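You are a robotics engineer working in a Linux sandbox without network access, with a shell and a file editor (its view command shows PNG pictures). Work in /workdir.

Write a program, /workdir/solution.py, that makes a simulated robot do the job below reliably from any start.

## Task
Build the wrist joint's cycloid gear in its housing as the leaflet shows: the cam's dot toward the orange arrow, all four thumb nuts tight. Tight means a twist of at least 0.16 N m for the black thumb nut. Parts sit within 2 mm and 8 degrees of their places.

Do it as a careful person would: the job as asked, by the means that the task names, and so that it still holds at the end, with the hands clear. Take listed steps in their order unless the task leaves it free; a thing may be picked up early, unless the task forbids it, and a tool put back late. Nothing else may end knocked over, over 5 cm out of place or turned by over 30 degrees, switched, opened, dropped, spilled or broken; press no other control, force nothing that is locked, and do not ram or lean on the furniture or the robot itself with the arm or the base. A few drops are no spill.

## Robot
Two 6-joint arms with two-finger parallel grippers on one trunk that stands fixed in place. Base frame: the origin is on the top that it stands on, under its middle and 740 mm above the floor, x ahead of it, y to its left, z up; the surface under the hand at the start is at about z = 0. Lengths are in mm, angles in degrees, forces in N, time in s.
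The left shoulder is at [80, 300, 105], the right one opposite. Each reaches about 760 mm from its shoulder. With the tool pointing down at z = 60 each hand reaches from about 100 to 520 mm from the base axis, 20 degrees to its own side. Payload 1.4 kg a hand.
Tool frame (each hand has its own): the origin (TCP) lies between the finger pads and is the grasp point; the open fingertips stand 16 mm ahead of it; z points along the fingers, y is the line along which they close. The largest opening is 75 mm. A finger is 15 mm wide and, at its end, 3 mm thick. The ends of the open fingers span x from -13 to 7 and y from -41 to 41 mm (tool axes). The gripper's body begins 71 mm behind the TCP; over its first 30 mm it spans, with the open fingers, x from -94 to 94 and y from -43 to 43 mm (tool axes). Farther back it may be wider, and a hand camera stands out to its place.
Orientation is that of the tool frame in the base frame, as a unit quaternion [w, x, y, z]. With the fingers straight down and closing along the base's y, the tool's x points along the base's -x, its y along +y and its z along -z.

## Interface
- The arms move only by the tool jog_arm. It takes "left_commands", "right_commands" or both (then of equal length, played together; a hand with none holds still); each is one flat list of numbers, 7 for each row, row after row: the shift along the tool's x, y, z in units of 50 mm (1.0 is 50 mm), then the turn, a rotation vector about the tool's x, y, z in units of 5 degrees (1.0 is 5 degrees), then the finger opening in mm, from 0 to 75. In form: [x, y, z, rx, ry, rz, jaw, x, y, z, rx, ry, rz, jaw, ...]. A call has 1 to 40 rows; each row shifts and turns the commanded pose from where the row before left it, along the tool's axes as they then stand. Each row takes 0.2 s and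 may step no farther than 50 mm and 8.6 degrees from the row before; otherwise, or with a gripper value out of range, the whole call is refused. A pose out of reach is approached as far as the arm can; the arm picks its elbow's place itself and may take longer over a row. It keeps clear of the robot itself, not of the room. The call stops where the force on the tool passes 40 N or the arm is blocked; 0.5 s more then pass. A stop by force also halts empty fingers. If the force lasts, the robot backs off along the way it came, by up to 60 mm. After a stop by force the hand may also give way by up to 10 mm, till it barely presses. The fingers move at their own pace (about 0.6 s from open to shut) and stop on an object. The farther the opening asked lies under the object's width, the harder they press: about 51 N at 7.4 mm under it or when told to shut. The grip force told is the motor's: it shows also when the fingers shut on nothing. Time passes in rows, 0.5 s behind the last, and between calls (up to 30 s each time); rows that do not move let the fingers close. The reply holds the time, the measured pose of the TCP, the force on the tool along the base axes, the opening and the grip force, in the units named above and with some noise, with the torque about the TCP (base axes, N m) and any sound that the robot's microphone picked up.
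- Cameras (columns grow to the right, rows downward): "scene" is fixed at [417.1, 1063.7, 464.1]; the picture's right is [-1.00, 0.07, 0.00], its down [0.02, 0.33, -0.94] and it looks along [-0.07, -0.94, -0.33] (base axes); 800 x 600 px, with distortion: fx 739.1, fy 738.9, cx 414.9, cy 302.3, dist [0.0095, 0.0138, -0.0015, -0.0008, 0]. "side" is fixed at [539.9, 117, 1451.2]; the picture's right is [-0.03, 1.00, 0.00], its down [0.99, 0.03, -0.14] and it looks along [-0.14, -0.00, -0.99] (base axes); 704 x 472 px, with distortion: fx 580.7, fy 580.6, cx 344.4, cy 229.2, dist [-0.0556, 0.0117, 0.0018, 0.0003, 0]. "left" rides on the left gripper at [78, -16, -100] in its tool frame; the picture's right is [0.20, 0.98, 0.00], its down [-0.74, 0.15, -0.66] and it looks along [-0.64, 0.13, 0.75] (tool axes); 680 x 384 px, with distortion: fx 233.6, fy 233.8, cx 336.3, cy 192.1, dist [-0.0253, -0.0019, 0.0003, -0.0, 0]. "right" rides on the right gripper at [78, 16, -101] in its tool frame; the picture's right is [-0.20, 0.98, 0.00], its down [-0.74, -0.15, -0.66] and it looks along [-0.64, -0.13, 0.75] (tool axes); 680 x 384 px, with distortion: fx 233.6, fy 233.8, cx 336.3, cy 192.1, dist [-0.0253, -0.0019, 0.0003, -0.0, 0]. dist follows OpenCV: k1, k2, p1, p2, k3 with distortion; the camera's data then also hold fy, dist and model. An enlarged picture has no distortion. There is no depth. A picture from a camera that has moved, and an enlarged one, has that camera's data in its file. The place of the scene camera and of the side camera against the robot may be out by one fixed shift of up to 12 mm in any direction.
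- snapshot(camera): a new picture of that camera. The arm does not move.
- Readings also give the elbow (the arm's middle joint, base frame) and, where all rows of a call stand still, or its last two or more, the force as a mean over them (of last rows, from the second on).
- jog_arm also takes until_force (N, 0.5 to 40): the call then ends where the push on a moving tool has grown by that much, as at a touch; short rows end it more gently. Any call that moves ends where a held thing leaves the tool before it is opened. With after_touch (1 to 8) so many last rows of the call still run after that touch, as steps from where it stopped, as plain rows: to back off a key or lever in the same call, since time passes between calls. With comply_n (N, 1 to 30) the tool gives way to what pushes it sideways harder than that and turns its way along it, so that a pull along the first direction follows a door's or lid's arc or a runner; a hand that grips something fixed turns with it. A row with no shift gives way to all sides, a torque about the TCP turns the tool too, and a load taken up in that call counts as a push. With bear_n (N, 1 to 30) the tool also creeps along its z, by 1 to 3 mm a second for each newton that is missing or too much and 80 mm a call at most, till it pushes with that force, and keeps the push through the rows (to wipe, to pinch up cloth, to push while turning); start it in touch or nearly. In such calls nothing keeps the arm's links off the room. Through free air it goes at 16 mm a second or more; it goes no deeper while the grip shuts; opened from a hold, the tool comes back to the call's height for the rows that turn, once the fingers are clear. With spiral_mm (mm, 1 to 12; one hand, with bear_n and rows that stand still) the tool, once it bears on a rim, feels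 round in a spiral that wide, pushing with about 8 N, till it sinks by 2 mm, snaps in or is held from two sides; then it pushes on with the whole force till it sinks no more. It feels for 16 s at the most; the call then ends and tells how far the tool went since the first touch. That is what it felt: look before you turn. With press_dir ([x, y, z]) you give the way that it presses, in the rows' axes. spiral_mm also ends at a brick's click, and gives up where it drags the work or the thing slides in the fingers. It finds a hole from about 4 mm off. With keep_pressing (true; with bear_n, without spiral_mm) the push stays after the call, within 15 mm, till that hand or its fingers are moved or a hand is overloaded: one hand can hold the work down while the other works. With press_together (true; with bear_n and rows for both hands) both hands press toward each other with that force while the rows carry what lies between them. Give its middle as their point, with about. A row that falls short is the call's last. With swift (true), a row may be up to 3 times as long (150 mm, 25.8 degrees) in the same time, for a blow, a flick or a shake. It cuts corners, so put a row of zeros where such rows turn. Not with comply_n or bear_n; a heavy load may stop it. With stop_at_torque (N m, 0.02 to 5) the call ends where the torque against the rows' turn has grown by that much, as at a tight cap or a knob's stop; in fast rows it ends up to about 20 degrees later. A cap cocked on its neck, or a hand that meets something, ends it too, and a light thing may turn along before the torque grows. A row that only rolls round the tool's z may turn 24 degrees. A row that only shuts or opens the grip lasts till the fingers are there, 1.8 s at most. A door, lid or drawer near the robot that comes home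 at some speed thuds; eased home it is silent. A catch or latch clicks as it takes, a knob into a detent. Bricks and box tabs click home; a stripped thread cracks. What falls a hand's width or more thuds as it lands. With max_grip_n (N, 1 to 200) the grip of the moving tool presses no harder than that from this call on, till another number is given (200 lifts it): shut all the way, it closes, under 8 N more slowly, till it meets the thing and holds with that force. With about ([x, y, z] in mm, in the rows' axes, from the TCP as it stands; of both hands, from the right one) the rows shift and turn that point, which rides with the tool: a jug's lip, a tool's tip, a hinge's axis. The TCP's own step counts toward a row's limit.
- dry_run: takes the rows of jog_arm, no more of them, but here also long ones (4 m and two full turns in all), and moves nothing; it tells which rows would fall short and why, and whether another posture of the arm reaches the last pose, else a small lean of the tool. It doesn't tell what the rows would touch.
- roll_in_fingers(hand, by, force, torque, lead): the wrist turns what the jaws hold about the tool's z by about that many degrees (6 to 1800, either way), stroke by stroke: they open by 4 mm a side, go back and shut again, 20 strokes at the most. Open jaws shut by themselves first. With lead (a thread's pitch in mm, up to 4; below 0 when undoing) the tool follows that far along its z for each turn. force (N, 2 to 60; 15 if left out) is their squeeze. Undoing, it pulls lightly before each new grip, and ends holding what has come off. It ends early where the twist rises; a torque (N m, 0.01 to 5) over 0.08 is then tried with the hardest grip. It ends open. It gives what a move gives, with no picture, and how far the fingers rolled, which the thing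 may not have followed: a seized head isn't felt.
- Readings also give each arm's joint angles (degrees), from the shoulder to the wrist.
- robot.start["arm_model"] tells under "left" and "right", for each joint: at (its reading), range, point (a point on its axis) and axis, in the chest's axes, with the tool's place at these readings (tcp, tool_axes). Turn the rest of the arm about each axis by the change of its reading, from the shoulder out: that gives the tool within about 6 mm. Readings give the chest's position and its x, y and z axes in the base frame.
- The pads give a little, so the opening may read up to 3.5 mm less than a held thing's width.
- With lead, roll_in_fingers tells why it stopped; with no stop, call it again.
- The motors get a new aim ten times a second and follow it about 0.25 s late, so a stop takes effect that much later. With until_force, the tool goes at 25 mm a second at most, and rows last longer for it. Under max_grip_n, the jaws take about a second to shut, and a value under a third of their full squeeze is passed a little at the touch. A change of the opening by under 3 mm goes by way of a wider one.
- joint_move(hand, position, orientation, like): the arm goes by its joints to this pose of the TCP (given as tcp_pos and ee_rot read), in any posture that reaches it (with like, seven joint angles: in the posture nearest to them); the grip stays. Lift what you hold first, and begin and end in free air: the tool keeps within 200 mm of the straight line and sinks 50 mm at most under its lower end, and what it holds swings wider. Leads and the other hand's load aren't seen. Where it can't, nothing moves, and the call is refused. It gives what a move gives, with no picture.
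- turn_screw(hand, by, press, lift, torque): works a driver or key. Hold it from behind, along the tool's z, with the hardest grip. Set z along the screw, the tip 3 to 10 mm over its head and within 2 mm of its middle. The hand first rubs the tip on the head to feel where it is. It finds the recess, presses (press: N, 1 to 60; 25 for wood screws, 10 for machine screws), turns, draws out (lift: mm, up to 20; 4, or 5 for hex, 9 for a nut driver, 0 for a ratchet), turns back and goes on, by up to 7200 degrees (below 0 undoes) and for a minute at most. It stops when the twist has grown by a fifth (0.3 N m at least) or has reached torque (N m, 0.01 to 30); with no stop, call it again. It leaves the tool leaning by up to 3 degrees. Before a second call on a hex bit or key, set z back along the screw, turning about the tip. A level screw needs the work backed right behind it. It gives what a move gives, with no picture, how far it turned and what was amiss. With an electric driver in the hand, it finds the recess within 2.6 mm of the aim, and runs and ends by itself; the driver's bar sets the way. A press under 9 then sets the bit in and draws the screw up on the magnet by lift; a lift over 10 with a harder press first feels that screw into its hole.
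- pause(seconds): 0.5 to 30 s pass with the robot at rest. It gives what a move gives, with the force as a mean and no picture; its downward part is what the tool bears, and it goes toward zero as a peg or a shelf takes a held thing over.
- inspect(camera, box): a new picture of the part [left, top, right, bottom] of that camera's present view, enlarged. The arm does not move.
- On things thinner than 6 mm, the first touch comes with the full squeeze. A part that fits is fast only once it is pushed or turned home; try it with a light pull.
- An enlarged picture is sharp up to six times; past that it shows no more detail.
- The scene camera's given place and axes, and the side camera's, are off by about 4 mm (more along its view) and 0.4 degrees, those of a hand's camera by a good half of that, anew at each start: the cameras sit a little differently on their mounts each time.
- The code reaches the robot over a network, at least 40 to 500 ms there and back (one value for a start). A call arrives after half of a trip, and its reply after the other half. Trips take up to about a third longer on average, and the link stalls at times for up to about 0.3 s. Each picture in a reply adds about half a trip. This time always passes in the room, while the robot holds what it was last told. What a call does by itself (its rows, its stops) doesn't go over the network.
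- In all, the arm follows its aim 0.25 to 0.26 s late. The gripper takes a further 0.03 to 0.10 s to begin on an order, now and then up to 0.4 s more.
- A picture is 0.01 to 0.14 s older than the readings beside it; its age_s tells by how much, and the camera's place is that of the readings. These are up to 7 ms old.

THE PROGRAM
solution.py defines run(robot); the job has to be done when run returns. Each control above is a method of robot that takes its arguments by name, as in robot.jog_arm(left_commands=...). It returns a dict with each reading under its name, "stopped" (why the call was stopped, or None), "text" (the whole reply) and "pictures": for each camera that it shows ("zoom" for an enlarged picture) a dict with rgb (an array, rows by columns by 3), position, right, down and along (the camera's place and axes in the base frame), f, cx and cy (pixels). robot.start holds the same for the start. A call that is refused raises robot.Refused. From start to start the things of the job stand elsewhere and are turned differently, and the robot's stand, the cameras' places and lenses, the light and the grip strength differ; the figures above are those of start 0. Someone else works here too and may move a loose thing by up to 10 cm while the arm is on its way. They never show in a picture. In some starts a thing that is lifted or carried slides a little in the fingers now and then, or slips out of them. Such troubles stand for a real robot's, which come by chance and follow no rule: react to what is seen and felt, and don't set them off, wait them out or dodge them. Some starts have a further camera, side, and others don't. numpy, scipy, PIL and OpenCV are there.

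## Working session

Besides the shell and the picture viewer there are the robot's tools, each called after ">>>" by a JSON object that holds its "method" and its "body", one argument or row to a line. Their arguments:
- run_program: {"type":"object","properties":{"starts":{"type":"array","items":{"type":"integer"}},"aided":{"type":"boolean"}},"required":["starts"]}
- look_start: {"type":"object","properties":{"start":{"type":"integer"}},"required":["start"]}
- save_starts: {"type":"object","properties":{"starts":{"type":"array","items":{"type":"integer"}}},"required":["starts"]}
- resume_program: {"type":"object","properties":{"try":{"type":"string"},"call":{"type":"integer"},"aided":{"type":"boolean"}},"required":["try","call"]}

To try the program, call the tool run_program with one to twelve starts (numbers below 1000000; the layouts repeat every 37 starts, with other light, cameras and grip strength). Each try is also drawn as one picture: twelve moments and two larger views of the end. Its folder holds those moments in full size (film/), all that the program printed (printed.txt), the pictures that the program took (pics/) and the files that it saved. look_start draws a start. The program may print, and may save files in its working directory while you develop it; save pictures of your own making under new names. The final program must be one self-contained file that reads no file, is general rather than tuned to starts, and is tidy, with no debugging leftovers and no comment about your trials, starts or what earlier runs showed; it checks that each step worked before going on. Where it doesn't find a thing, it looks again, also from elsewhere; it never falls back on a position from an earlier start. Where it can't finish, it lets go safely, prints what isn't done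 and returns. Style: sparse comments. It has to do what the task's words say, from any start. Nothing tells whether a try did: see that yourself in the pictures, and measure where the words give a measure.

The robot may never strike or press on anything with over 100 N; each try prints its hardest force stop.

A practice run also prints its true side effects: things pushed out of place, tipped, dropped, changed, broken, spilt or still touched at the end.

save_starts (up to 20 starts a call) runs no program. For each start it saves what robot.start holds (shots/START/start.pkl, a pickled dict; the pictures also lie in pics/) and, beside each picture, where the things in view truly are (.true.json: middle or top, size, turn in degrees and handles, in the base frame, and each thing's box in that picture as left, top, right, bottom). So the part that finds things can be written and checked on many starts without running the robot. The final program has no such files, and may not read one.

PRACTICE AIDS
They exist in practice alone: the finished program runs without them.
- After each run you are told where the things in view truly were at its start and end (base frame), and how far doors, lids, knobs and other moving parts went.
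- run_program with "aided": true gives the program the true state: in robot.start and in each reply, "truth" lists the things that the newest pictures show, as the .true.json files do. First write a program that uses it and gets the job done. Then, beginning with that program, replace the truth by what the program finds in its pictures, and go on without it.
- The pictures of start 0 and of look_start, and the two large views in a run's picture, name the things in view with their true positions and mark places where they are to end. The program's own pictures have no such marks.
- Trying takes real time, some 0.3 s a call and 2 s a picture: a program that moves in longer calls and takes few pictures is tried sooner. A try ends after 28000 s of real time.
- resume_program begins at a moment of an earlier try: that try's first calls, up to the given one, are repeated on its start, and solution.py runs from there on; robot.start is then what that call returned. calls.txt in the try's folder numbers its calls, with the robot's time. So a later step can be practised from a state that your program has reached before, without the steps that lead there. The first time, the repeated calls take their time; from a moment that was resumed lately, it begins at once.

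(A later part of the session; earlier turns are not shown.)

```bash
cd /workdir && cat mod/80_hands.py
```

```text
# ---------------------------------------------------------------- taking up and putting down

class Handler(Planner):
    def sight(self, arm, thing, tool):
        """Comes to a pose over a part and measures it; None if it is no longer where it was."""
        kind, room, planned = thing.kind, self.room, thing.pose
        points = cage(thing.pose, kind.radius * 0.65, kind.height)
        screens = room.screens(arm, thing, near=points[0])
        q, looker = self.vantage(arm, tool, points, screens, 0.9), arm
        by_housing = norm(thing.middle() - room.housing[:3, 3]) < 150
        blind = by_housing and self.in_view(arm, q[None], points, arm.jaw, screens).mean() < 0.55
        if blind:
            looker = self.take_outlook(points, screens)
        else:
            self.go(arm, q)
        self.notice(looker)
        if thing not in room.things:
            return None
        pose = self.measure(looker, thing)
        if pose is None:
            self.lose(thing)
            return None
        if blind:
            correction = room.housing @ inv(self.look_at_housing(looker, room.housing))
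            pose = correction @ pose
            if thing.on_table():
                pose = toward_table(kind, pose, (correction @ looker.camera())[:3, 3])
        moved = step_of(inv(footing(kind, planned)) @ footing(kind, pose))
        log("sight", kind.name, arm.name, "blind" * int(blind), "q", arm.q / DEG, "moved", moved / [DEG, DEG, DEG, 1, 1, 1], "lag", (arm.aimed() - arm.q) / DEG)  #dev
        thing.pose = shift(z=-kind.lowest(pose) * thing.on_table()) @ pose
        if norm(moved[3:5]) + 50 * norm(moved[:3]) > 14:
            return None
        if abs(arm.aimed() - arm.joints(tool)).max() > DEG:
            self.go(arm, arm.joints(tool), 15.0 if blind else 10.0)
        return self.look_at_housing(arm, room.housing) @ inv(room.housing) @ pose if blind else pose

    def measure(self, arm, thing):
        """The pose in which a loose part shows from here, on the table or astray on the housing; None if not there."""
        kind = thing.kind
        if thing.on_table():
            pose = self.identify(arm, [kind], thing.middle(), 12, thing)[1]
            if pose is None:
                return None
            floor = kind.lowest(pose)
            return turned_like(shift(z=np.clip(floor, -4, 4) - floor) @ pose, thing.pose, kind)
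        others = self.room.screens(arm, thing)
        picture = arm.zoom(cage(thing.pose, kind.radius + 9, kind.height))
        guesses = scan(picture, kind.shape, tilted(thing.pose, 6 * DEG), 6, others, size=130)[:5]
        fit = best_fit(picture, kind.shape, guesses, [0.1, 0.1, 0.1, 2, 2, 2], 1.5, others, thing.pose)
        log("  astray", kind.name, fit.quality, fit.count, show("astray", picture, (kind.shape, fit.pose, others)))  #dev
        return turned_like(fit.pose, thing.pose, kind) if fit.quality > 0.6 else None

    def pick(self, plan):
        """Takes up a part; False if things do not stand as the plan took them to."""
        arm, thing, kind = plan.arm, plan.thing, plan.thing.kind
        on_table = thing.on_table()

        def above(tool, distance):
            return backed_off(tool, distance) if on_table else shift(z=distance) @ tool

        arm.jaw = kind.width + plan.spare
        pose = self.sight(arm, thing, above(footing(kind, thing.pose) @ plan.grasp, HOVER))
        if pose is None:
            return False
        goal = footing(kind, pose) @ plan.grasp
        on_map = arm.joints(footing(kind, thing.pose) @ plan.grasp)
        if np.isnan(arm.joints(goal) + on_map).any() or self.room.clearance(arm, on_map, arm.jaw) < 0:
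            return False
        arm.steer(above(goal, 16))
        if plan.spare < SPARE_OPENING or arm.strain(on_map) > 0.3:
            for distance in (16, 3):
                arm.settle(above(goal, distance), 1.0)
                seen = self.measure(arm, thing)
                if seen is not None and norm(step_of(inv(pose) @ seen) * np.repeat([50, 1], 3)) < 14:
                    log("  again", (seen - pose)[:3, 3])  #dev
                    pose, goal = seen, footing(kind, seen) @ plan.grasp
                arm.nudge(above(goal, 3))
        else:
            arm.steer(above(goal, 3))
        arm.settle(goal)
        log("  at", (inv(goal) @ arm.tool())[:3, 3], "lag", (arm.aimed() - arm.q) / DEG)  #dev
        arm.grip((min(kind.width, kind.height) if plan.rough else kind.width) - 8)
        log("  width", arm.width, (inv(goal) @ arm.tool())[:3, 3])  #dev
        if not arm.holds() or arm.width > kind.width + (8 if plan.rough else 3):
            arm.grip(max(kind.width, arm.width) + plan.spare)
            arm.steer(above(goal, HOVER))
            return False
        arm.load, arm.hold = thing, inv(arm.tool()) @ pose
        arm.hold = shift(y=-kind.waist(arm.hold)[1]) @ arm.hold
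        arm.first_hold = None if plan.rough else arm.hold
        arm.steer(above(goal, 20))
        arm.nudge(above(goal, HOVER))
        self.study_hold(arm)
        return True

    def study_hold(self, arm):
        """Measures how the part sits in the fingers."""
        kind, expected = arm.load.kind, arm.held_pose()
        if not arm.holds():
            raise Trouble(f"the {kind.name} has left the fingers")
        if arm.first_hold is None:
            return
        picture = arm.zoom(cage(expected, kind.radius + 5, kind.height))
        closing = np.outer(arm.hold[1, :3], arm.hold[1, :3])
        pivot = apply(inv(arm.hold), [0, 0, 11])
        lever = np.block([[np.eye(3), np.zeros((3, 3))], [np.cross(pivot, np.eye(3)).T, np.eye(3)]])

        def doubt(size):
            turns = (0.3 * DEG) ** 2 * np.eye(3) + (size * DEG) ** 2 * (closing + np.diag([0, 0, 1.5]))
            shifts = size ** 2 * (np.eye(3) - closing) + 0.4 ** 2 * closing
            return lever @ block_diag(turns, shifts) @ lever.T

        others = self.room.screens(arm, arm.load, near=expected[:3, 3])
        guesses = scan(picture, kind.shape, [expected], 2.5, others, size=160) + [(0, expected)]
        fit = best_fit(picture, kind.shape, guesses, doubt(1.2), 1.0, others, arm.tool() @ arm.first_hold)
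        if fit.count < 35:
            return
        if fit.quality < 0.8:
            about = arm.tool() @ shift(z=11)
            poses = [about @ spin(1, tilt * DEG) @ inv(about) @ expected @ spin(2, yaw * DEG)
                     for tilt in range(-30, 31, 5) for yaw in ((0, -6, 6) if kind.folds else (0,))]
            guesses = scan(picture, kind.shape, poses, 9, others, size=120)[:6]
            other = best_fit(picture, kind.shape, guesses, doubt(5), 2.0, others)
            if other.quality > max(0.7, fit.quality + 0.08):
                fit, arm.first_hold = other, inv(arm.tool()) @ other.pose
                log("  SLID", step_of(inv(expected) @ other.pose) / [DEG, DEG, DEG, 1, 1, 1])  #dev
        log("  hold", kind.name, fit.quality, fit.count, (inv(arm.tool()) @ fit.pose - arm.first_hold)[:3, 3], step_of(inv(arm.tool() @ arm.first_hold) @ fit.pose)[:3] / DEG, show("hold", picture, (kind.shape, fit.pose, others)))  #dev
        if fit.quality > 0.6:
            arm.hold = inv(arm.tool()) @ fit.pose

    def let_go(self, arm, pose, spare):
        thing = arm.load
        thing.pose, arm.load = pose, None
        arm.grip(thing.kind.width + spare)

    def put_down(self, arm):
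        """Puts the held part on a free place of the table, as upright as the arm can."""
        thing, kind = arm.load, arm.load.kind
        self.notice(arm)
        axis = arm.hold[:3, 2]
        pitches = wrap(np.arctan2(-axis[0], -axis[2]) + np.arange(0, 360, 4) * DEG)
        tools = spin(1, np.pi - pitches[abs(pitches - 6 * DEG) < 58 * DEG])
        tilts = tilt_of(tools @ arm.hold)
        middles = (tools @ arm.hold @ shift(z=kind.height / 2))[:, :3, 3]
        tools = shift(-middles[:, 0], -middles[:, 1], -kind.lowest(tools @ arm.hold)) @ tools
        drops = (2.5 - np.min([(tools @ shift(x, 0, 16))[:, 2, 3] for x in (-5.5, 7)], 0)).clip(0)
        tools = np.array([[shift(*spot) @ upright(0, 0, drops, heading * DEG) @ tools for heading in range(0, 360, 20)]
                          for spot in self.free_spots(arm, thing, 6)])
        if tools.size == 0:
            raise Trouble(f"there is no room for the {kind.name}")
        costs = self.table_effort(arm, tools, kind.width + SPARE_OPENING) + drops / 2 + tilts / (4 * DEG)
        costs += 0.4 * np.arange(len(tools))[:, None, None]
        if not np.isfinite(costs.min()):
            raise Trouble(f"there is no way to put the {kind.name} down")
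        goal = tools[np.unravel_index(costs.argmin(), costs.shape)]
        planned = goal @ arm.hold
        self.go(arm, arm.joints(backed_off(goal, HOVER)))
        self.study_hold(arm)
        goal = shift(z=max(0, -kind.lowest(goal @ arm.hold))) @ goal
        arm.steer(backed_off(goal, 12))
        arm.nudge(shift(z=-2) @ goal, 4)
        log("  put", kind.name, planned[:3, 3], tilt_of(planned) / DEG, "off", (arm.tool() - goal)[:3, 3])  #dev
        tilt = min((0, *kind.lies), key=lambda rest: abs(rest * DEG - tilt_of(planned)))
        rest = kind.resting(kind.middle(planned), tilt * DEG, np.arctan2(planned[1, 2], planned[0, 2]))
        self.let_go(arm, rest @ spin(2, yaw_of(inv(rest) @ planned)), SPARE_OPENING)
        thing.moves += 1
        arm.steer(backed_off(goal, HOVER))

    def plan_pull(self, thing):
        """An arm, a pose that lays its shut fingers on a part's far edge, and a shift that brings the part nearer."""
        kind, room, middle = thing.kind, self.room, thing.middle()
        arm = min(self.arms, key=lambda other: norm(other.foot - middle))
        out = np.arctan2(*(middle - arm.foot)[1::-1])
        points = apply(thing.pose, kind.shape.samples[:, :3])
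        points = points[norm(points - middle, axis=1) < 30]
        rolls = (-105, -90, -75, -60, 60, 75, 90, 105)
        heading, pitch, roll, bite = np.array(list(product(range(-48, 49, 4), range(43, 74, 3), rolls, (8, 5)))).T
        edges = points[(points @ np.c_[polar(0.3, out + heading * DEG), np.ones(len(heading))].T).argmax(0)]
        tools = (upright(*edges.T, out + heading * DEG) @ spin(1, np.pi - pitch * DEG) @ upright(0, 0, bite - 16, roll * DEG)
                 @ shift(np.interp(abs(roll), (75, 90, 105), (-6, 0, 7)), np.sign(roll) * (3 + bite / 7)))
        costs = ((pitch - 40) / 10) ** 2 + 8 - bite + abs(abs(roll) - 90) / 15
        room.things.remove(thing)
        costs += self.effort(arm, np.array([shift(z=z) @ tools for z in (-1, 0, 18, HOVER)]), 0)
        order = np.argsort(costs)[:25]
        solids = [f[:2] for f in room.fixtures()] + [(t.kind.shape, t.pose) for t in room.things]
        best = (np.inf, arm, None, None)
        for length, aside in product((85, 55, 30), range(-45, 46, 15)):
            pull = np.r_[polar(-length, out + aside * DEG), 0]
            way = np.linspace(0, pull, 9)[1:] + np.r_[middle[:2], 3]
            if all(distance_to(shape, apply(inv(pose), way)).min() > kind.radius + 4 for shape, pose in solids):
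                path = np.array([shift(*pull * part - UP) @ tools[order] for part in np.linspace(0, 1, 5)])
                total = costs[order] + self.effort(arm, path, 0) + ((aside - heading[order]) / 10) ** 2 - length / 15
                best = min(best, (total.min(), arm, tools[order][total.argmin()], pull), key=lambda option: option[0])
        room.things.append(thing)
        return best[1:] if np.isfinite(best[0]) else None

    def pull_near(self, thing, arm, tool, pull):
        """Draws a part that lies beyond grasp over the table."""
        arm.jaw, hook = 0.0, shift(*-thing.middle()) @ tool
        pose = self.sight(arm, thing, shift(z=HOVER) @ tool)
        if pose is None:
            return
        for rise in (18, 8):
            goal = shift(*thing.kind.middle(pose) + rise * UP) @ hook
            arm.nudge(goal)
            arm.settle(goal, 1.5)
            seen = self.measure(arm, thing)
            log("  hook", tilt_of(hook) / DEG, None if seen is None else (seen - pose)[:3, 3], arm.q / DEG)  #dev
            pose = pose if seen is None else seen
        tool = shift(*thing.kind.middle(pose)) @ hook
        arm.settle(shift(z=4) @ tool, 1.0)
        parts = np.linspace(0, 1, 1 + round(norm(pull) / (0.75 * thing.kind.radius)))
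        path = arm.joints(np.array([shift(*pull * part - 6 * UP) @ tool for part in parts]))
        if np.isnan(path).any():
            raise Trouble(f"the {thing.kind.name} is out of reach")
        path += arm.aimed() - arm.q
        arm.move(path[:1], 4)
        log("  press", (arm.tool() - tool)[:3, 3], arm.force, show("press", arm.zoom(cage(pose, 30, 20))))  #dev
        start = shift(z=-thing.kind.lowest(pose)) @ pose
        for q in path[1:]:
            arm.move([q], 5)
            thing.pose = shift(*(arm.tool() - tool)[:2, 3]) @ start
            seen = self.measure(arm, thing)
            log("  pulled", (arm.tool() - tool)[:3, 3], arm.force, None if seen is None else ((seen - thing.pose)[:3, 3], tilt_of(seen) / DEG))  #dev
            if seen is not None and norm((thing.kind.middle(seen) - thing.middle())[:2]) > 6:
                thing.pose = shift(z=-thing.kind.lowest(seen)) @ seen
                break
        arm.nudge(shift(z=HOVER) @ arm.tool())
        self.notice(arm)
```

```bash
cd /workdir && cat mod/75_plan.py
```

```text
# ---------------------------------------------------------------- choosing grasps

PITCHES = np.array([-24, -12, 0, 10, 18, 26, 34, 42, 50]) * DEG
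ALL_PITCHES = np.arange(-36, 53, 4) * DEG
HOVER = 42.0
SPARE_OPENING = 10.0


def grasp(tip, pitch, turn, offset=0.0):
    """The tool's pose in a level frame under a part, with the lowest corner of the fingertips at the height tip."""
    height = tip + 5 * np.cos(pitch) + 6.5 * abs(np.sin(pitch))
    return spin(2, turn) @ shift(offset, 0, height) @ spin(1, np.pi - pitch) @ shift(-0.5, 0, -11)


def stands(pose):
    return tilt_of(pose) < 30 * DEG


def footing(kind, pose):
    """The frame in which the grasps on a part are given."""
    if stands(pose):
        return pose
    heading = np.arctan2(pose[1, 2], pose[0, 2]) if tilt_of(pose) < 165 * DEG else 0.0
    return upright(*kind.waist(pose)[:2], kind.lowest(pose), heading)


def grasps(kind, pitches=PITCHES, offsets=(0,), tips=None):
    """Rows of grasps that go evenly round a standing part, and how ill each suits for setting it in."""
    count = {DISC: 7, FLANGE: 35}.get(kind, 36)
    turns = np.arange(count) * 2 * np.pi / count
    # The disc is taken by two of its pins, as its rim has to go between the rollers.
    sides = ((0, DISC_PINS[1, 0]), (np.pi, -DISC_PINS[1, 0])) if kind is DISC else ((0, 0),)
    options, unsuited = [], []
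    for (rank, tip), pitch, offset, (first, ahead) in product(enumerate(tips or kind.tips), pitches, offsets, sides):
        options.append(grasp(tip, pitch, first + turns, ahead + offset))
        # With a corner of the cover toward it, the camera still sees two edges of the housing.
        blinded = 2 * np.cos(2 * turns) ** 2 * (kind is COVER)
        unsuited.append(0.8 * rank + abs(offset) + ((pitch / DEG - (20 if kind is COVER else 10)) / 18) ** 2 + blinded)
    return np.array(options), np.array(unsuited)


def makeshift_grasps(kind, pose, rough=False):
    """Grasps for moving a part about, and how ill each suits for standing it up; rough ones come from any side."""
    if stands(pose):
        options, unsuited = grasps(kind, ALL_PITCHES, (0, -3, 3), (*kind.tips, kind.height - 5.5))
        return options, 0.3 * unsuited
    tip = max(2.5, kind.waist(pose)[2] - kind.lowest(pose) - 7)
    turns = np.arange(0, 360, 15 if rough or tilt_of(pose) > 165 * DEG else 180) * DEG
    options = np.array([grasp(tip + rise, pitch, turns) for rise in (0, 3) for pitch in ALL_PITCHES])
    high = np.repeat([0, 1.5], len(ALL_PITCHES))[:, None]
    if rough:
        return options, high + 2 * np.sin(2 * turns) ** 2
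    holds = inv(footing(kind, pose) @ options) @ pose
    left = np.min([tilt_of(grasp(0, pitch, 0) @ holds) for pitch in ALL_PITCHES[1:-1]], 0)
    return options, high + (left - left.min()) / (5 * DEG)


def backed_off(tools, distance):
    """Tool poses drawn back, halfway between upward and along the fingers."""
    return shift(*np.moveaxis(unit(UP - tools[..., :3, 2]) * distance, -1, 0)) @ tools


def alike(costs, kind):
    """For each grasp, the least cost among those that the part's symmetry makes the same."""
    count = costs.shape[-1]
    folds = kind.folds or count
    return np.tile(costs.reshape(*costs.shape[:-1], folds, count // folds).min(-2), folds)


@dataclass
class Plan:
    cost: float = np.inf
    arm: Arm = None
    thing: Thing = None
    grasp: np.ndarray = None
    direct: bool = False
    spare: float = SPARE_OPENING
    rough: bool = False


def cheapest(*plans):
    return min(plans, key=lambda plan: plan.cost, default=Plan())


class Planner(Scout):
    def effort(self, arm, path, jaw):
        """What it costs to lead the tool along path (stages by poses)."""
        q = arm.joints(path.reshape(len(path), -1, 4, 4), 2.5 * DEG)
        cost = np.full(q.shape[1], np.inf)
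        rows = np.nonzero(~np.isnan(q).any((0, 2)))[0]
        if len(rows):
            rows = rows[self.room.clearance(arm, q[0, rows], jaw, enough=2) > 0.8]
        if len(rows):
            q = q[:, rows]
            gap = np.min([self.room.clearance(arm, stage, jaw, enough=9) for stage in q[1:]], 0)
            spare = np.minimum(q - LOWEST, HIGHEST - q).min((0, 2))
            cost[rows] = (np.where(gap > 1.5, (6 / gap.clip(1.5) - 1).clip(0) * 1.5, np.inf)
                          + (q[0, :, 4] / (35 * DEG)) ** 2 + 0.4 * (q[0, :, 5] / (90 * DEG)) ** 2
                          + (1 - spare / (8 * DEG)).clip(0) + 1.5 * arm.strain(q[0]) ** 2)
            if path[..., 0, 3].min() < 220:
                cost[rows] += 0.5 * np.maximum(*(self.room.crowding(arm, q[stage], jaw) for stage in (0, -1)))
        return cost.reshape(path.shape[1:-2])

    def table_effort(self, arm, tools, jaw):
        """The cost of coming down to these poses and leaving them; more where the housing blocks the view."""
        path = np.array([backed_off(tools, distance) for distance in (0, 5, 20, HOVER)])
        back = inv(self.room.housing)
        eyes, tips = (path[-1] @ arm.mount())[..., :3, 3], (tools @ shift(z=14))[..., :3, 3]
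        sight = apply(back, np.linspace(tips, eyes, 14)[1:].reshape(-1, 3))
        blind = (distance_to(HOUSING_BULK, sight) < 0).reshape(13, *tools.shape[:-2]).any(0)
        return self.effort(arm, path, jaw) + 3.5 * blind

    def take_effort(self, thing, options, spare):
        tools, jaw = footing(thing.kind, thing.pose) @ options, thing.kind.width + spare
        if thing.on_table():
            return np.array([self.table_effort(arm, tools, jaw) for arm in self.arms])
        return np.array([self.seat_effort(arm, tools, jaw, HOVER) for arm in self.arms])

    def seat_effort(self, arm, tools, jaw, rise):
        return self.effort(arm, np.array([shift(z=z) @ tools for z in (0, 4, rise / 3, rise * 2 / 3, rise)]), jaw)

    def free_spots(self, arm, thing, count):
        """Places of the table, seen to be bare, where a part may be put down within easy reach."""
        room = self.room
        gaps = np.full(len(self.cells), 45.0)
        solids = [f[:2] for f in room.fixtures()] + [(t.kind.shape, t.pose) for t in room.loose() if t is not thing]
        for shape, pose in solids:
            gaps = np.minimum(gaps, distance_to(shape, apply(inv(pose), self.cells + 3 * UP)) - thing.kind.radius)
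        beside = distance_to(HOUSING_BULK, apply(inv(room.housing), self.cells + 3 * UP)) - thing.kind.radius
        gaps = np.minimum(gaps, beside - 25)
        home = min(self.arms, key=lambda other: norm(other.foot - room.housing[:3, 3]))
        score = gaps / 12 - norm(self.cells - thing.middle(), axis=1) / 250
        score -= ((norm(self.cells - home.foot, axis=1) - 330) / 150) ** 2
        score -= ((norm(self.cells - arm.foot, axis=1) - 400) / 220) ** 2
        score[~self.bare | (gaps < 10) | (self.cells[:, 0] < 60)] = -np.inf
        spots = []
        while len(spots) < count and np.isfinite(score.max()):
            spots.append(self.cells[score.argmax()])
            score[norm(self.cells - spots[-1], axis=1) < 70] = -np.inf
        return spots

    def best_of(self, thing, options, costs, direct=False, spare=SPARE_OPENING, rough=False):
        costs = costs + thing.misses * self.rng.uniform(0, 3, costs.shape)
        arm, row, column = np.unravel_index(costs.argmin(), costs.shape)
        return Plan(costs.min(), self.arms[arm], thing, options[row, column], direct, spare, rough)

    def plan_move(self, thing):
        """The best way to take a part up so as to put it down elsewhere on the table."""
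        plan = Plan()
        if stands(thing.pose):
            options, unsuited = grasps(thing.kind)
            plan = self.best_of(thing, options, self.take_effort(thing, options, SPARE_OPENING) + 0.2 * unsuited)
        options, unsuited = makeshift_grasps(thing.kind, thing.pose)
        for spare, extra in ((SPARE_OPENING, 1), (6, 4)):
            if plan.cost > extra + 5:
                costs = self.take_effort(thing, options, spare) + unsuited + extra
                plan = cheapest(plan, self.best_of(thing, options, costs, spare=spare))
        if plan.cost > 9 and not stands(thing.pose) and thing.kind.radius < 20:
            options, unsuited = makeshift_grasps(thing.kind, thing.pose, True)
            costs = self.take_effort(thing, options, 12) + unsuited + 8 + 3 * thing.moves
            plan = cheapest(plan, self.best_of(thing, options, costs, spare=12, rough=True))
        return plan

    def plan(self, thing, seat):
        """The best way to bring a part to its seat: at once, or by way of another place on the table."""
        kind = thing.kind
        options, unsuited = grasps(kind)
        target = self.room.housing @ kind.seats[seat]
        fit = np.array([self.seat_effort(arm, target @ options, kind.width + 5, hover_height(kind, seat))
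                        + (norm(arm.foot - target[:3, 3]) / 450) ** 3 for arm in self.arms])
        fit = alike(fit, kind) + unsuited
        plan, detour = Plan(), fit.min() + 3.5 + 3 * thing.moves
        if stands(thing.pose):
            plan = self.best_of(thing, options, self.take_effort(thing, options, SPARE_OPENING) + fit, True)
        if plan.cost > detour:
            move = self.plan_move(thing)
            move.cost += detour
            plan = cheapest(plan, move)
        return plan


def hover_height(kind, seat):
    """How far over its seat a part is clear of all that stands on the housing."""
    return (BEARING.mouth if kind in (BEARING, COVER, NUT) else STUD_TOP) + 9 - kind.seats[seat][2, 3]
```

```bash
cd /workdir && cat mod/45_arm.py && cat mod/90_job.py
```

```text
# ---------------------------------------------------------------- one arm

class Arm:
    """Joint angles are those of the motors; poses are true ones, by way of the calibration."""

    # Doubts about the joints' zeros, the foot's place and the camera's seat.
    DOUBT = np.r_[np.array([3, 2, 3, 4, 4, 3]) * DEG, 12, 12, 12, [0.3 * DEG] * 3, 2.3, 2.3, 3.5]

    def __init__(self, robot, name):
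        self.robot, self.name, self.side = robot, name, 1 if name == "left" else -1
        self.foot = np.array([60.0, 300.0 * self.side, 0.0])
        self.read(robot.start)
        self.lens = Picture(robot.start["pictures"][name])
        self.told_mount = inv(self.told) @ self.lens.told
        self.aim, self.jaw = self.told, 75.0
        self.error = np.zeros(15)
        self.sightings, self.fingertips = [], None
        self.certainty = np.eye(15)
        self.load = self.hold = self.first_hold = None
        self.tone = None
        self.drags = [0.06]  # twists that the joints' friction showed while a nut ran free
        self.rest = np.array([-10 * self.side, -20, 65, 85, 0, 0]) * DEG

    def read(self, reply):
        w, x, y, z = reply[self.name + "_ee_rot"]
        self.told = shift(*reply[self.name + "_tcp_pos"])
        self.told[:3, :3] = Rotation.from_quat([x, y, z, w]).as_matrix()
        angles = np.array(reply[self.name + "_joint angles"], float) * DEG
        rough = (angles[[0, 1, 3, 4, 5, 6]] - [0, 0, 0, 0, np.pi / 2, 0]) * np.where([1, 0, 0, 0, 1, 1], -self.side, 1)
        exact = solve(self.told, self.foot)
        self.q = exact if abs(exact - rough).max() < 0.5 * DEG else rough
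        self.width = float(reply[self.name + "_grip_width"])
        self.force = np.array(reply[self.name + "_force"], float)
        self.torque = np.array(reply[self.name + "_torque"], float)
        self.reply = reply  #dev

    def frames(self, q, error=None):
        error = self.error if error is None else error
        return frames(q + error[:6], self.foot + error[6:9])

    def tool(self, q=None):
        return self.frames(self.q if q is None else q)[..., 6, :, :]

    def mount(self, error=None):
        return self.told_mount @ motion((self.error if error is None else error)[9:])

    def camera(self, q=None, error=None):
        return self.frames(self.q if q is None else q, error)[..., 6, :, :] @ self.mount(error)

    def true_foot(self):
        """Where the foot stands, given that the TCP is read about right in front of it."""
        return self.tool(READY)[:3, 3] - frames(READY, np.zeros(3))[6, :3, 3]

    def true_joints(self, q):
        return solve(self.tool(q), self.true_foot())

    def read_elbow(self, q):
        """The elbow's angle, less a part that is of no use where the readings overstate the reach."""
        overstated = polar(1.0, q[..., 0]) @ (self.true_foot() - self.foot - self.error[6:9])[:2]
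        return q[..., 2] - 0.5 * DEG * overstated.clip(0)

    def joints(self, T, spare=0.0):
        """The joint angles for tool poses; NaN where one is out of reach or nearer than spare to a limit."""
        q = solve(T, self.foot + self.error[6:9]) - self.error[:6]
        elbow = np.minimum(self.read_elbow(q), solve(T, self.true_foot())[..., 2])
        with np.errstate(invalid="ignore"):
            fine = ((q > LOWEST + spare) & (q < HIGHEST - spare)).all(-1) & (elbow > 20 * DEG + 3 * spare)
        return np.where(fine[..., None], q, np.nan)

    def strain(self, q):
        """Grows from zero as the elbow nears straight or the wrist nears the foot's axis; there readings mislead."""
        elbow = np.minimum(self.read_elbow(q), np.nan_to_num(self.true_joints(q)[..., 2]))
        wrist = self.frames(q)[..., 4, :2, 3]
        out = np.minimum(norm(wrist - self.true_foot()[:2], axis=-1), norm(wrist - self.foot[:2], axis=-1))
        return np.maximum((56 * DEG - elbow) / (12 * DEG), (110 - out) / 35).clip(0)

    def aimed(self):
        q = solve(self.aim, self.foot)
        return self.q if np.isnan(q).any() else q

    def held_pose(self):
        return self.tool() @ self.hold

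    def cargo(self):
        return (self.load.kind.shape, self.hold) if self.load else None

    def holds(self):
        return self.width > self.jaw + 3.3

    def calibrate(self, housing):
        """Fits the arm's errors to all that its camera has seen of the housing and the fingertips."""
        q = np.array([s[0] for s in self.sightings])
        seen = np.array([s[1] for s in self.sightings])
        whiten = np.array([s[2] for s in self.sightings])

        def misfit(error):
            gaps = inv(housing) @ self.camera(q, error) @ seen
            steps = np.c_[Rotation.from_matrix(gaps[:, :3, :3]).as_rotvec(), gaps[:, :3, 3]]
            rest = [error / self.DOUBT]
            if self.fingertips is not None:
                rest.append(apply(self.mount(error), self.fingertips) / 0.25)
            return np.r_[np.einsum("nij,nj->ni", whiten, steps).ravel(), np.concatenate(rest)]

        for round_ in range(5):
            gaps = misfit(self.error)
            J = np.array([misfit(self.error + step * 1e-4) - gaps for step in np.diag(self.DOUBT)]).T / 1e-4
            weight = np.ones(len(gaps))
            if round_ > 1:
                weight[:6 * len(q)] = np.repeat(1 / (1 + (gaps[:6 * len(q)].reshape(-1, 6) ** 2).sum(1) / 20), 6)
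            self.certainty = J.T @ (J * weight[:, None])
            self.error = self.error - self.DOUBT * np.linalg.solve(self.certainty, J.T @ (weight * gaps))
        self.chi = norm(gaps[:6 * len(q)].reshape(-1, 6), axis=1)  #dev

    def learn(self, fit, housing):
        """Takes in a sighting of the housing from where the arm stands."""
        seen = inv(self.camera()) @ fit.pose
        lever = apply(inv(fit.pose), self.frames(self.q)[4, :3, 3])
        sway = np.r_[np.eye(3), np.cross(lever, np.eye(3)).T] * 0.08 * DEG
        doubt = np.linalg.inv(fit.information + 1e-6 * np.eye(6)) + sway @ sway.T + np.diag([0, 0, 0, 0.1, 0.1, 0.1])
        self.sightings.append((self.q, seen, np.linalg.inv(np.linalg.cholesky(doubt))))
        self.calibrate(housing)

    # ---- pictures

    def picture(self, reply, name):
        picture = Picture(reply["pictures"][name])
        told = picture.told @ inv(self.told_mount)
        q = solve(told, self.foot)
        if abs(q - self.q).max() < 3 * DEG:
            self.told, self.q = told, q
        picture.place = self.camera()
        picture.hand = (hand_shape(self.width - 1.2 * bool(self.load)), inv(self.mount()))
        picture.jaw = self.width - 1.2 * bool(self.load)  #dev
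        return picture

    def snapshot(self):
        return self.picture(self.robot.snapshot(camera=self.name), self.name)

    def zoom(self, points):
        """An enlarged picture that takes in these points."""
        size = np.array([self.lens.width, self.lens.height])
        uv = self.lens.pixels(apply(inv(self.camera()), points)).clip(0, size)
        half = size * np.clip((np.ptp(uv, axis=0) / size).max(), 1 / 6, 1) / 2
        middle = np.clip((uv.min(0) + uv.max(0)) / 2, half, size - half)
        box = np.rint(np.r_[middle - half, middle + half]).astype(int).tolist()
        return self.picture(self.robot.inspect(camera=self.name, box=box), "zoom")

    # ---- moves

    def rows(self, path):
        """The rows that lead the commanded pose through these joint angles, and where they end."""
        poses = np.r_[[self.aim], frames(np.array(path), self.foot)[:, 6]]
        steps = np.array([step_of(T) for T in inv(poses[:-1]) @ poses[1:]])
        rows = np.c_[steps[:, 3:] / 50, steps[:, :3] / DEG / 5, np.full(len(steps), self.jaw)]
        return rows.ravel().tolist(), poses[-1]

    def play(self, path):
        """Runs through joint angles, a row for each."""
        for first in range(0, len(path), 40):
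            rows, end = self.rows(path[first:first + 40])
            _before = (self.aimed(), self.q)  #dev
            try:
                reply = self.robot.jog_arm(**{self.name + "_commands": rows})
            except self.robot.Refused as refusal:
                raise Trouble(f"a move was refused: {refusal}")
            self.read(reply)
            self.aim = end
            odd(reply); rec(what="move", arm=self.name, before=_before, path=np.array(path[first:first + 40]), q=self.q, force=self.force, torque=self.torque, load=self.load and self.load.kind.name, jaw=self.jaw, width=self.width)  #dev
            if reply["stopped"] or "out of reach" in reply["text"]:
                self.aim_anew(reply)
                raise Trouble(f"the {self.name} arm was stopped: {reply['stopped'] or 'out of reach'}")

    def aim_anew(self, reply):
        """After a call was cut short, sets the commanded pose to a known one."""
        self.aim = self.told
        wanted = shift(z=3) @ self.told
        try:
            self.read(self.robot.joint_move(hand=self.name, position=wanted[:3, 3].tolist(),
                                            orientation=np.roll(Rotation.from_matrix(wanted[:3, :3]).as_quat(), 1).tolist(),
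                                            like=list(reply[self.name + "_joint angles"])))
            self.aim = wanted
            odd(self.reply); log("ANEW", (self.aimed() - self.q) / DEG)  #dev
        except self.robot.Refused as refusal:
            print(f"the {self.name} arm stays as it is: {refusal}")

    def trim_aim(self):
        """In free air, takes up any sideways drift between the commanded pose and the one reckoned."""
        self.aim = shift(*0.5 * (self.told - self.aim)[:2, 3]) @ self.aim

    def paced(self, corners, pace):
        """Joint angles along straight joint moves, at most pace mm a row, with a soft start and end."""
        fine = np.vstack([corners[:1]] + [np.linspace(a, b, 3 + int(abs(b - a).max() / DEG))[1:]
                                          for a, b in zip(corners, corners[1:])])
        T = frames(fine, self.foot)[:, 6]
        turned = Rotation.from_matrix((inv(T[:-1]) @ T[1:])[:, :3, :3]).magnitude()
        cost = np.maximum(norm(np.diff(T[:, :3, 3], axis=0), axis=1), turned / DEG * 5.6) / pace
        # The readings' error may change only slowly, or the true joints fall behind.
        cost = np.fmax(cost, abs(np.diff(self.true_joints(fine) - fine, axis=0)).max(1) / (0.7 * DEG))
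        cost = np.maximum(cost, abs(np.diff(fine[:, 2])) / (2 * DEG) * (self.strain(fine)[1:] - 0.7))
        cost = np.r_[0, np.cumsum(cost + 1e-9)]
        for count in range(1, 999):
            strides = np.minimum(np.minimum(np.arange(count), np.arange(count)[::-1]) * 0.35 + 0.35, 1)
            if strides.sum() >= cost[-1]:
                break
        marks = np.cumsum(strides) / strides.sum() * cost[-1]
        return np.array([np.interp(marks, cost, column) for column in fine.T]).T

    def move(self, corners, pace=45.0):
        self.play(self.paced(np.vstack([self.aimed(), corners]), pace))

    def steer(self, goal, pace=14.0, lead=0.0):
        """Aims the tool straight at a pose."""
        start = self.tool()
        step = step_of(inv(start) @ goal)
        path = self.joints(np.array([start @ motion(step * t) for t in np.linspace(0, 1, 7)[1:]]))
        if np.isnan(path[-1]).any():
            raise Trouble(f"the {self.name} arm cannot reach there")
        self.move(np.clip(path[~np.isnan(path[:, 0])] + lead, LOWEST - DEG, HIGHEST + DEG), pace)
        log("    steer", (goal - start)[:3, 3], "->", (self.tool() - goal)[:3, 3], "lag", (self.aimed() - self.q) / DEG, self.force)  #dev

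    def nudge(self, goal, pace=14.0):
        """Steers with the aim as far ahead as the joints now lag."""
        self.steer(goal, pace, np.clip(self.aimed() - self.q, -2 * DEG, 2 * DEG))

    def settle(self, goal, within=0.5, point=(0, 0, 8)):
        """Nudges the aim till the readings put a point of the tool where the goal has it."""
        wanted = self.joints(goal)
        for _ in range(3):
            miss = apply(goal, point) - apply(self.tool(), point)
            if norm(miss * (1, 1, 0.6)) < within or np.isnan(wanted).any():
                return
            self.move([np.clip(self.aimed() + 0.8 * (wanted - self.q), LOWEST - DEG, HIGHEST + DEG)])
            log("    settle", miss, "->", apply(goal, point) - apply(self.tool(), point))  #dev

    def grip(self, opening):
        self.jaw = float(np.clip(opening, 0, 75))
        self.play([self.aimed()])


# ---------------------------------------------------------------- the job

class Builder(Fitter):
    def handle(self, plan, seat):
        thing = plan.thing
        thing.misses += 1
        if self.pick(plan):
            thing.misses = 0
            if not (plan.direct and self.set_in(plan.arm, seat)):
                self.lift(plan.arm)
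                self.put_down(plan.arm)
        elif thing.misses > 3 and thing in self.room.things:
            self.lose(thing)

    def work_on(self, kind, seat):
        """Takes one step toward filling a seat."""
        room = self.room
        if self.fallen:
            return self.search_gear(self.fallen.pop())
        self.survey(lambda: room.loose(kind), 10)
        if not room.loose(kind):
            self.dismissed, self.fallen = [], [kind]
            raise Trouble(f"no {kind.name} is to be seen")
        plan = Plan()
        things = sorted(room.loose(kind), key=lambda t: (t.on_table(), norm(t.middle() - room.housing[:3, 3])))
        for thing in things:
            plan = cheapest(plan, self.plan(thing, seat))
            if plan.cost < 12 or (np.isfinite(plan.cost) and not thing.on_table()):
                break
        log("PLAN", kind.name, seat, plan.cost, plan.direct, plan.spare)  #dev
        if np.isfinite(plan.cost):
            return self.handle(plan, seat)
        for thing in things:
            if min(norm(arm.foot - thing.middle()) for arm in self.arms) > 600:
                pull = self.plan_pull(thing)
                if pull:
                    return self.pull_near(thing, *pull)
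            for other in room.loose():
                if other is not thing and norm(other.middle() - thing.middle()) < other.kind.radius + 75:
                    plan = cheapest(plan, self.plan_move(other))
        if not np.isfinite(plan.cost):
            for thing in things:
                self.lose(thing)
            raise Trouble(f"no {kind.name} can be got at")
        self.handle(plan, seat)

    def clear_nuts_from_housing(self):
        """Moves away the nuts that could hardly be got at once the cover is on."""
        room = self.room
        self.survey(lambda: len(room.loose(NUT)) >= len(NUT.seats), 6)
        for thing in room.loose(NUT):
            if thing in room.things and norm(thing.middle() - room.housing[:3, 3]) < 190:
                room.things.append(Thing(COVER, room.housing @ COVER.seats[0], 0))
                later = self.plan_move(thing).cost
                room.things.pop()
                plan = self.plan_move(thing)
                if later > plan.cost + 3:
                    self.handle(plan, None)

    def lift(self, arm):
        """Raises the hand till it, and what it holds, is clear of things nearby."""
        for rise in (40, 25, 12):
            if self.room.clearance(arm, arm.q, max(arm.jaw, arm.width), arm.cargo())[0] > 8:
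                return
            if not np.isnan(arm.joints(shift(z=rise) @ arm.tool())).any():
                arm.nudge(shift(z=rise) @ arm.tool())

    def recover(self):
        """Gets both hands empty and into free air."""
        for arm in self.arms:
            if arm.load:
                with suppress(Trouble):
                    arm.grip(arm.jaw)
                if not arm.holds():
                    thing, arm.load = arm.load, None
                    thing.pose = arm.tool() @ arm.hold
                    self.lose(thing)
            elif arm.width > arm.jaw + 2:
                arm.grip(arm.width + SPARE_OPENING)
            self.lift(arm)
            if arm.load:
                self.put_down(arm)

    def attempt(self, step):
        """Clears up after any earlier mishap and runs a step; tells whether it went through."""
        try:
            self.recover()
            step()
            return True
        except Trouble as trouble:
            print(f"Mishap: {trouble}.")
            log("TROUBLE", trouble)  #dev
            return False

    def persist(self, step, done, tries):
        for _ in range(tries):
            if done():
                return
            self.attempt(step)
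        if not done():
            raise Trouble("it did not work in several tries")

    def fill(self, kind):
        for seat in range(len(kind.seats)):
            self.persist(lambda: self.work_on(kind, seat), lambda: any(t.seat == seat for t in self.room.built(kind)), 40)

    def build(self):
        self.survey(lambda: not self.missing(), 14)
        _save(self, "survey")  #dev
        for kind in KINDS:
            if kind is COVER:
                self.attempt(self.clear_nuts_from_housing)
            self.fill(kind)
            _save(self, kind.name.split()[-1])  #dev
        for nut in self.room.built(NUT):
            self.persist(lambda: self.tighten(nut), lambda: nut.tight, 4)

    def stand_back(self):
        for arm in self.arms:
            self.go(arm, arm.rest)

    def undone(self):
        left = [f"{len(kind.seats) - len(self.room.built(kind))} x {kind.name} not set in"
                for kind in KINDS if len(self.room.built(kind)) < len(kind.seats)]
        loose = len(NUT.seats) - sum(nut.tight for nut in self.room.built(NUT))
        return left + [f"{loose} x thumb nut not tight"] * bool(loose)


def run(robot):
    builder = Builder(robot)
    try:
        builder.set_up()
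        builder.build()
    except Trouble as trouble:
        print(f"Stopping: {trouble}.")
    any(builder.attempt(builder.stand_back) for _ in range(3))
    print("Not done: " + ", ".join(builder.undone()) + "." if builder.undone() else "The gear is built.")
```

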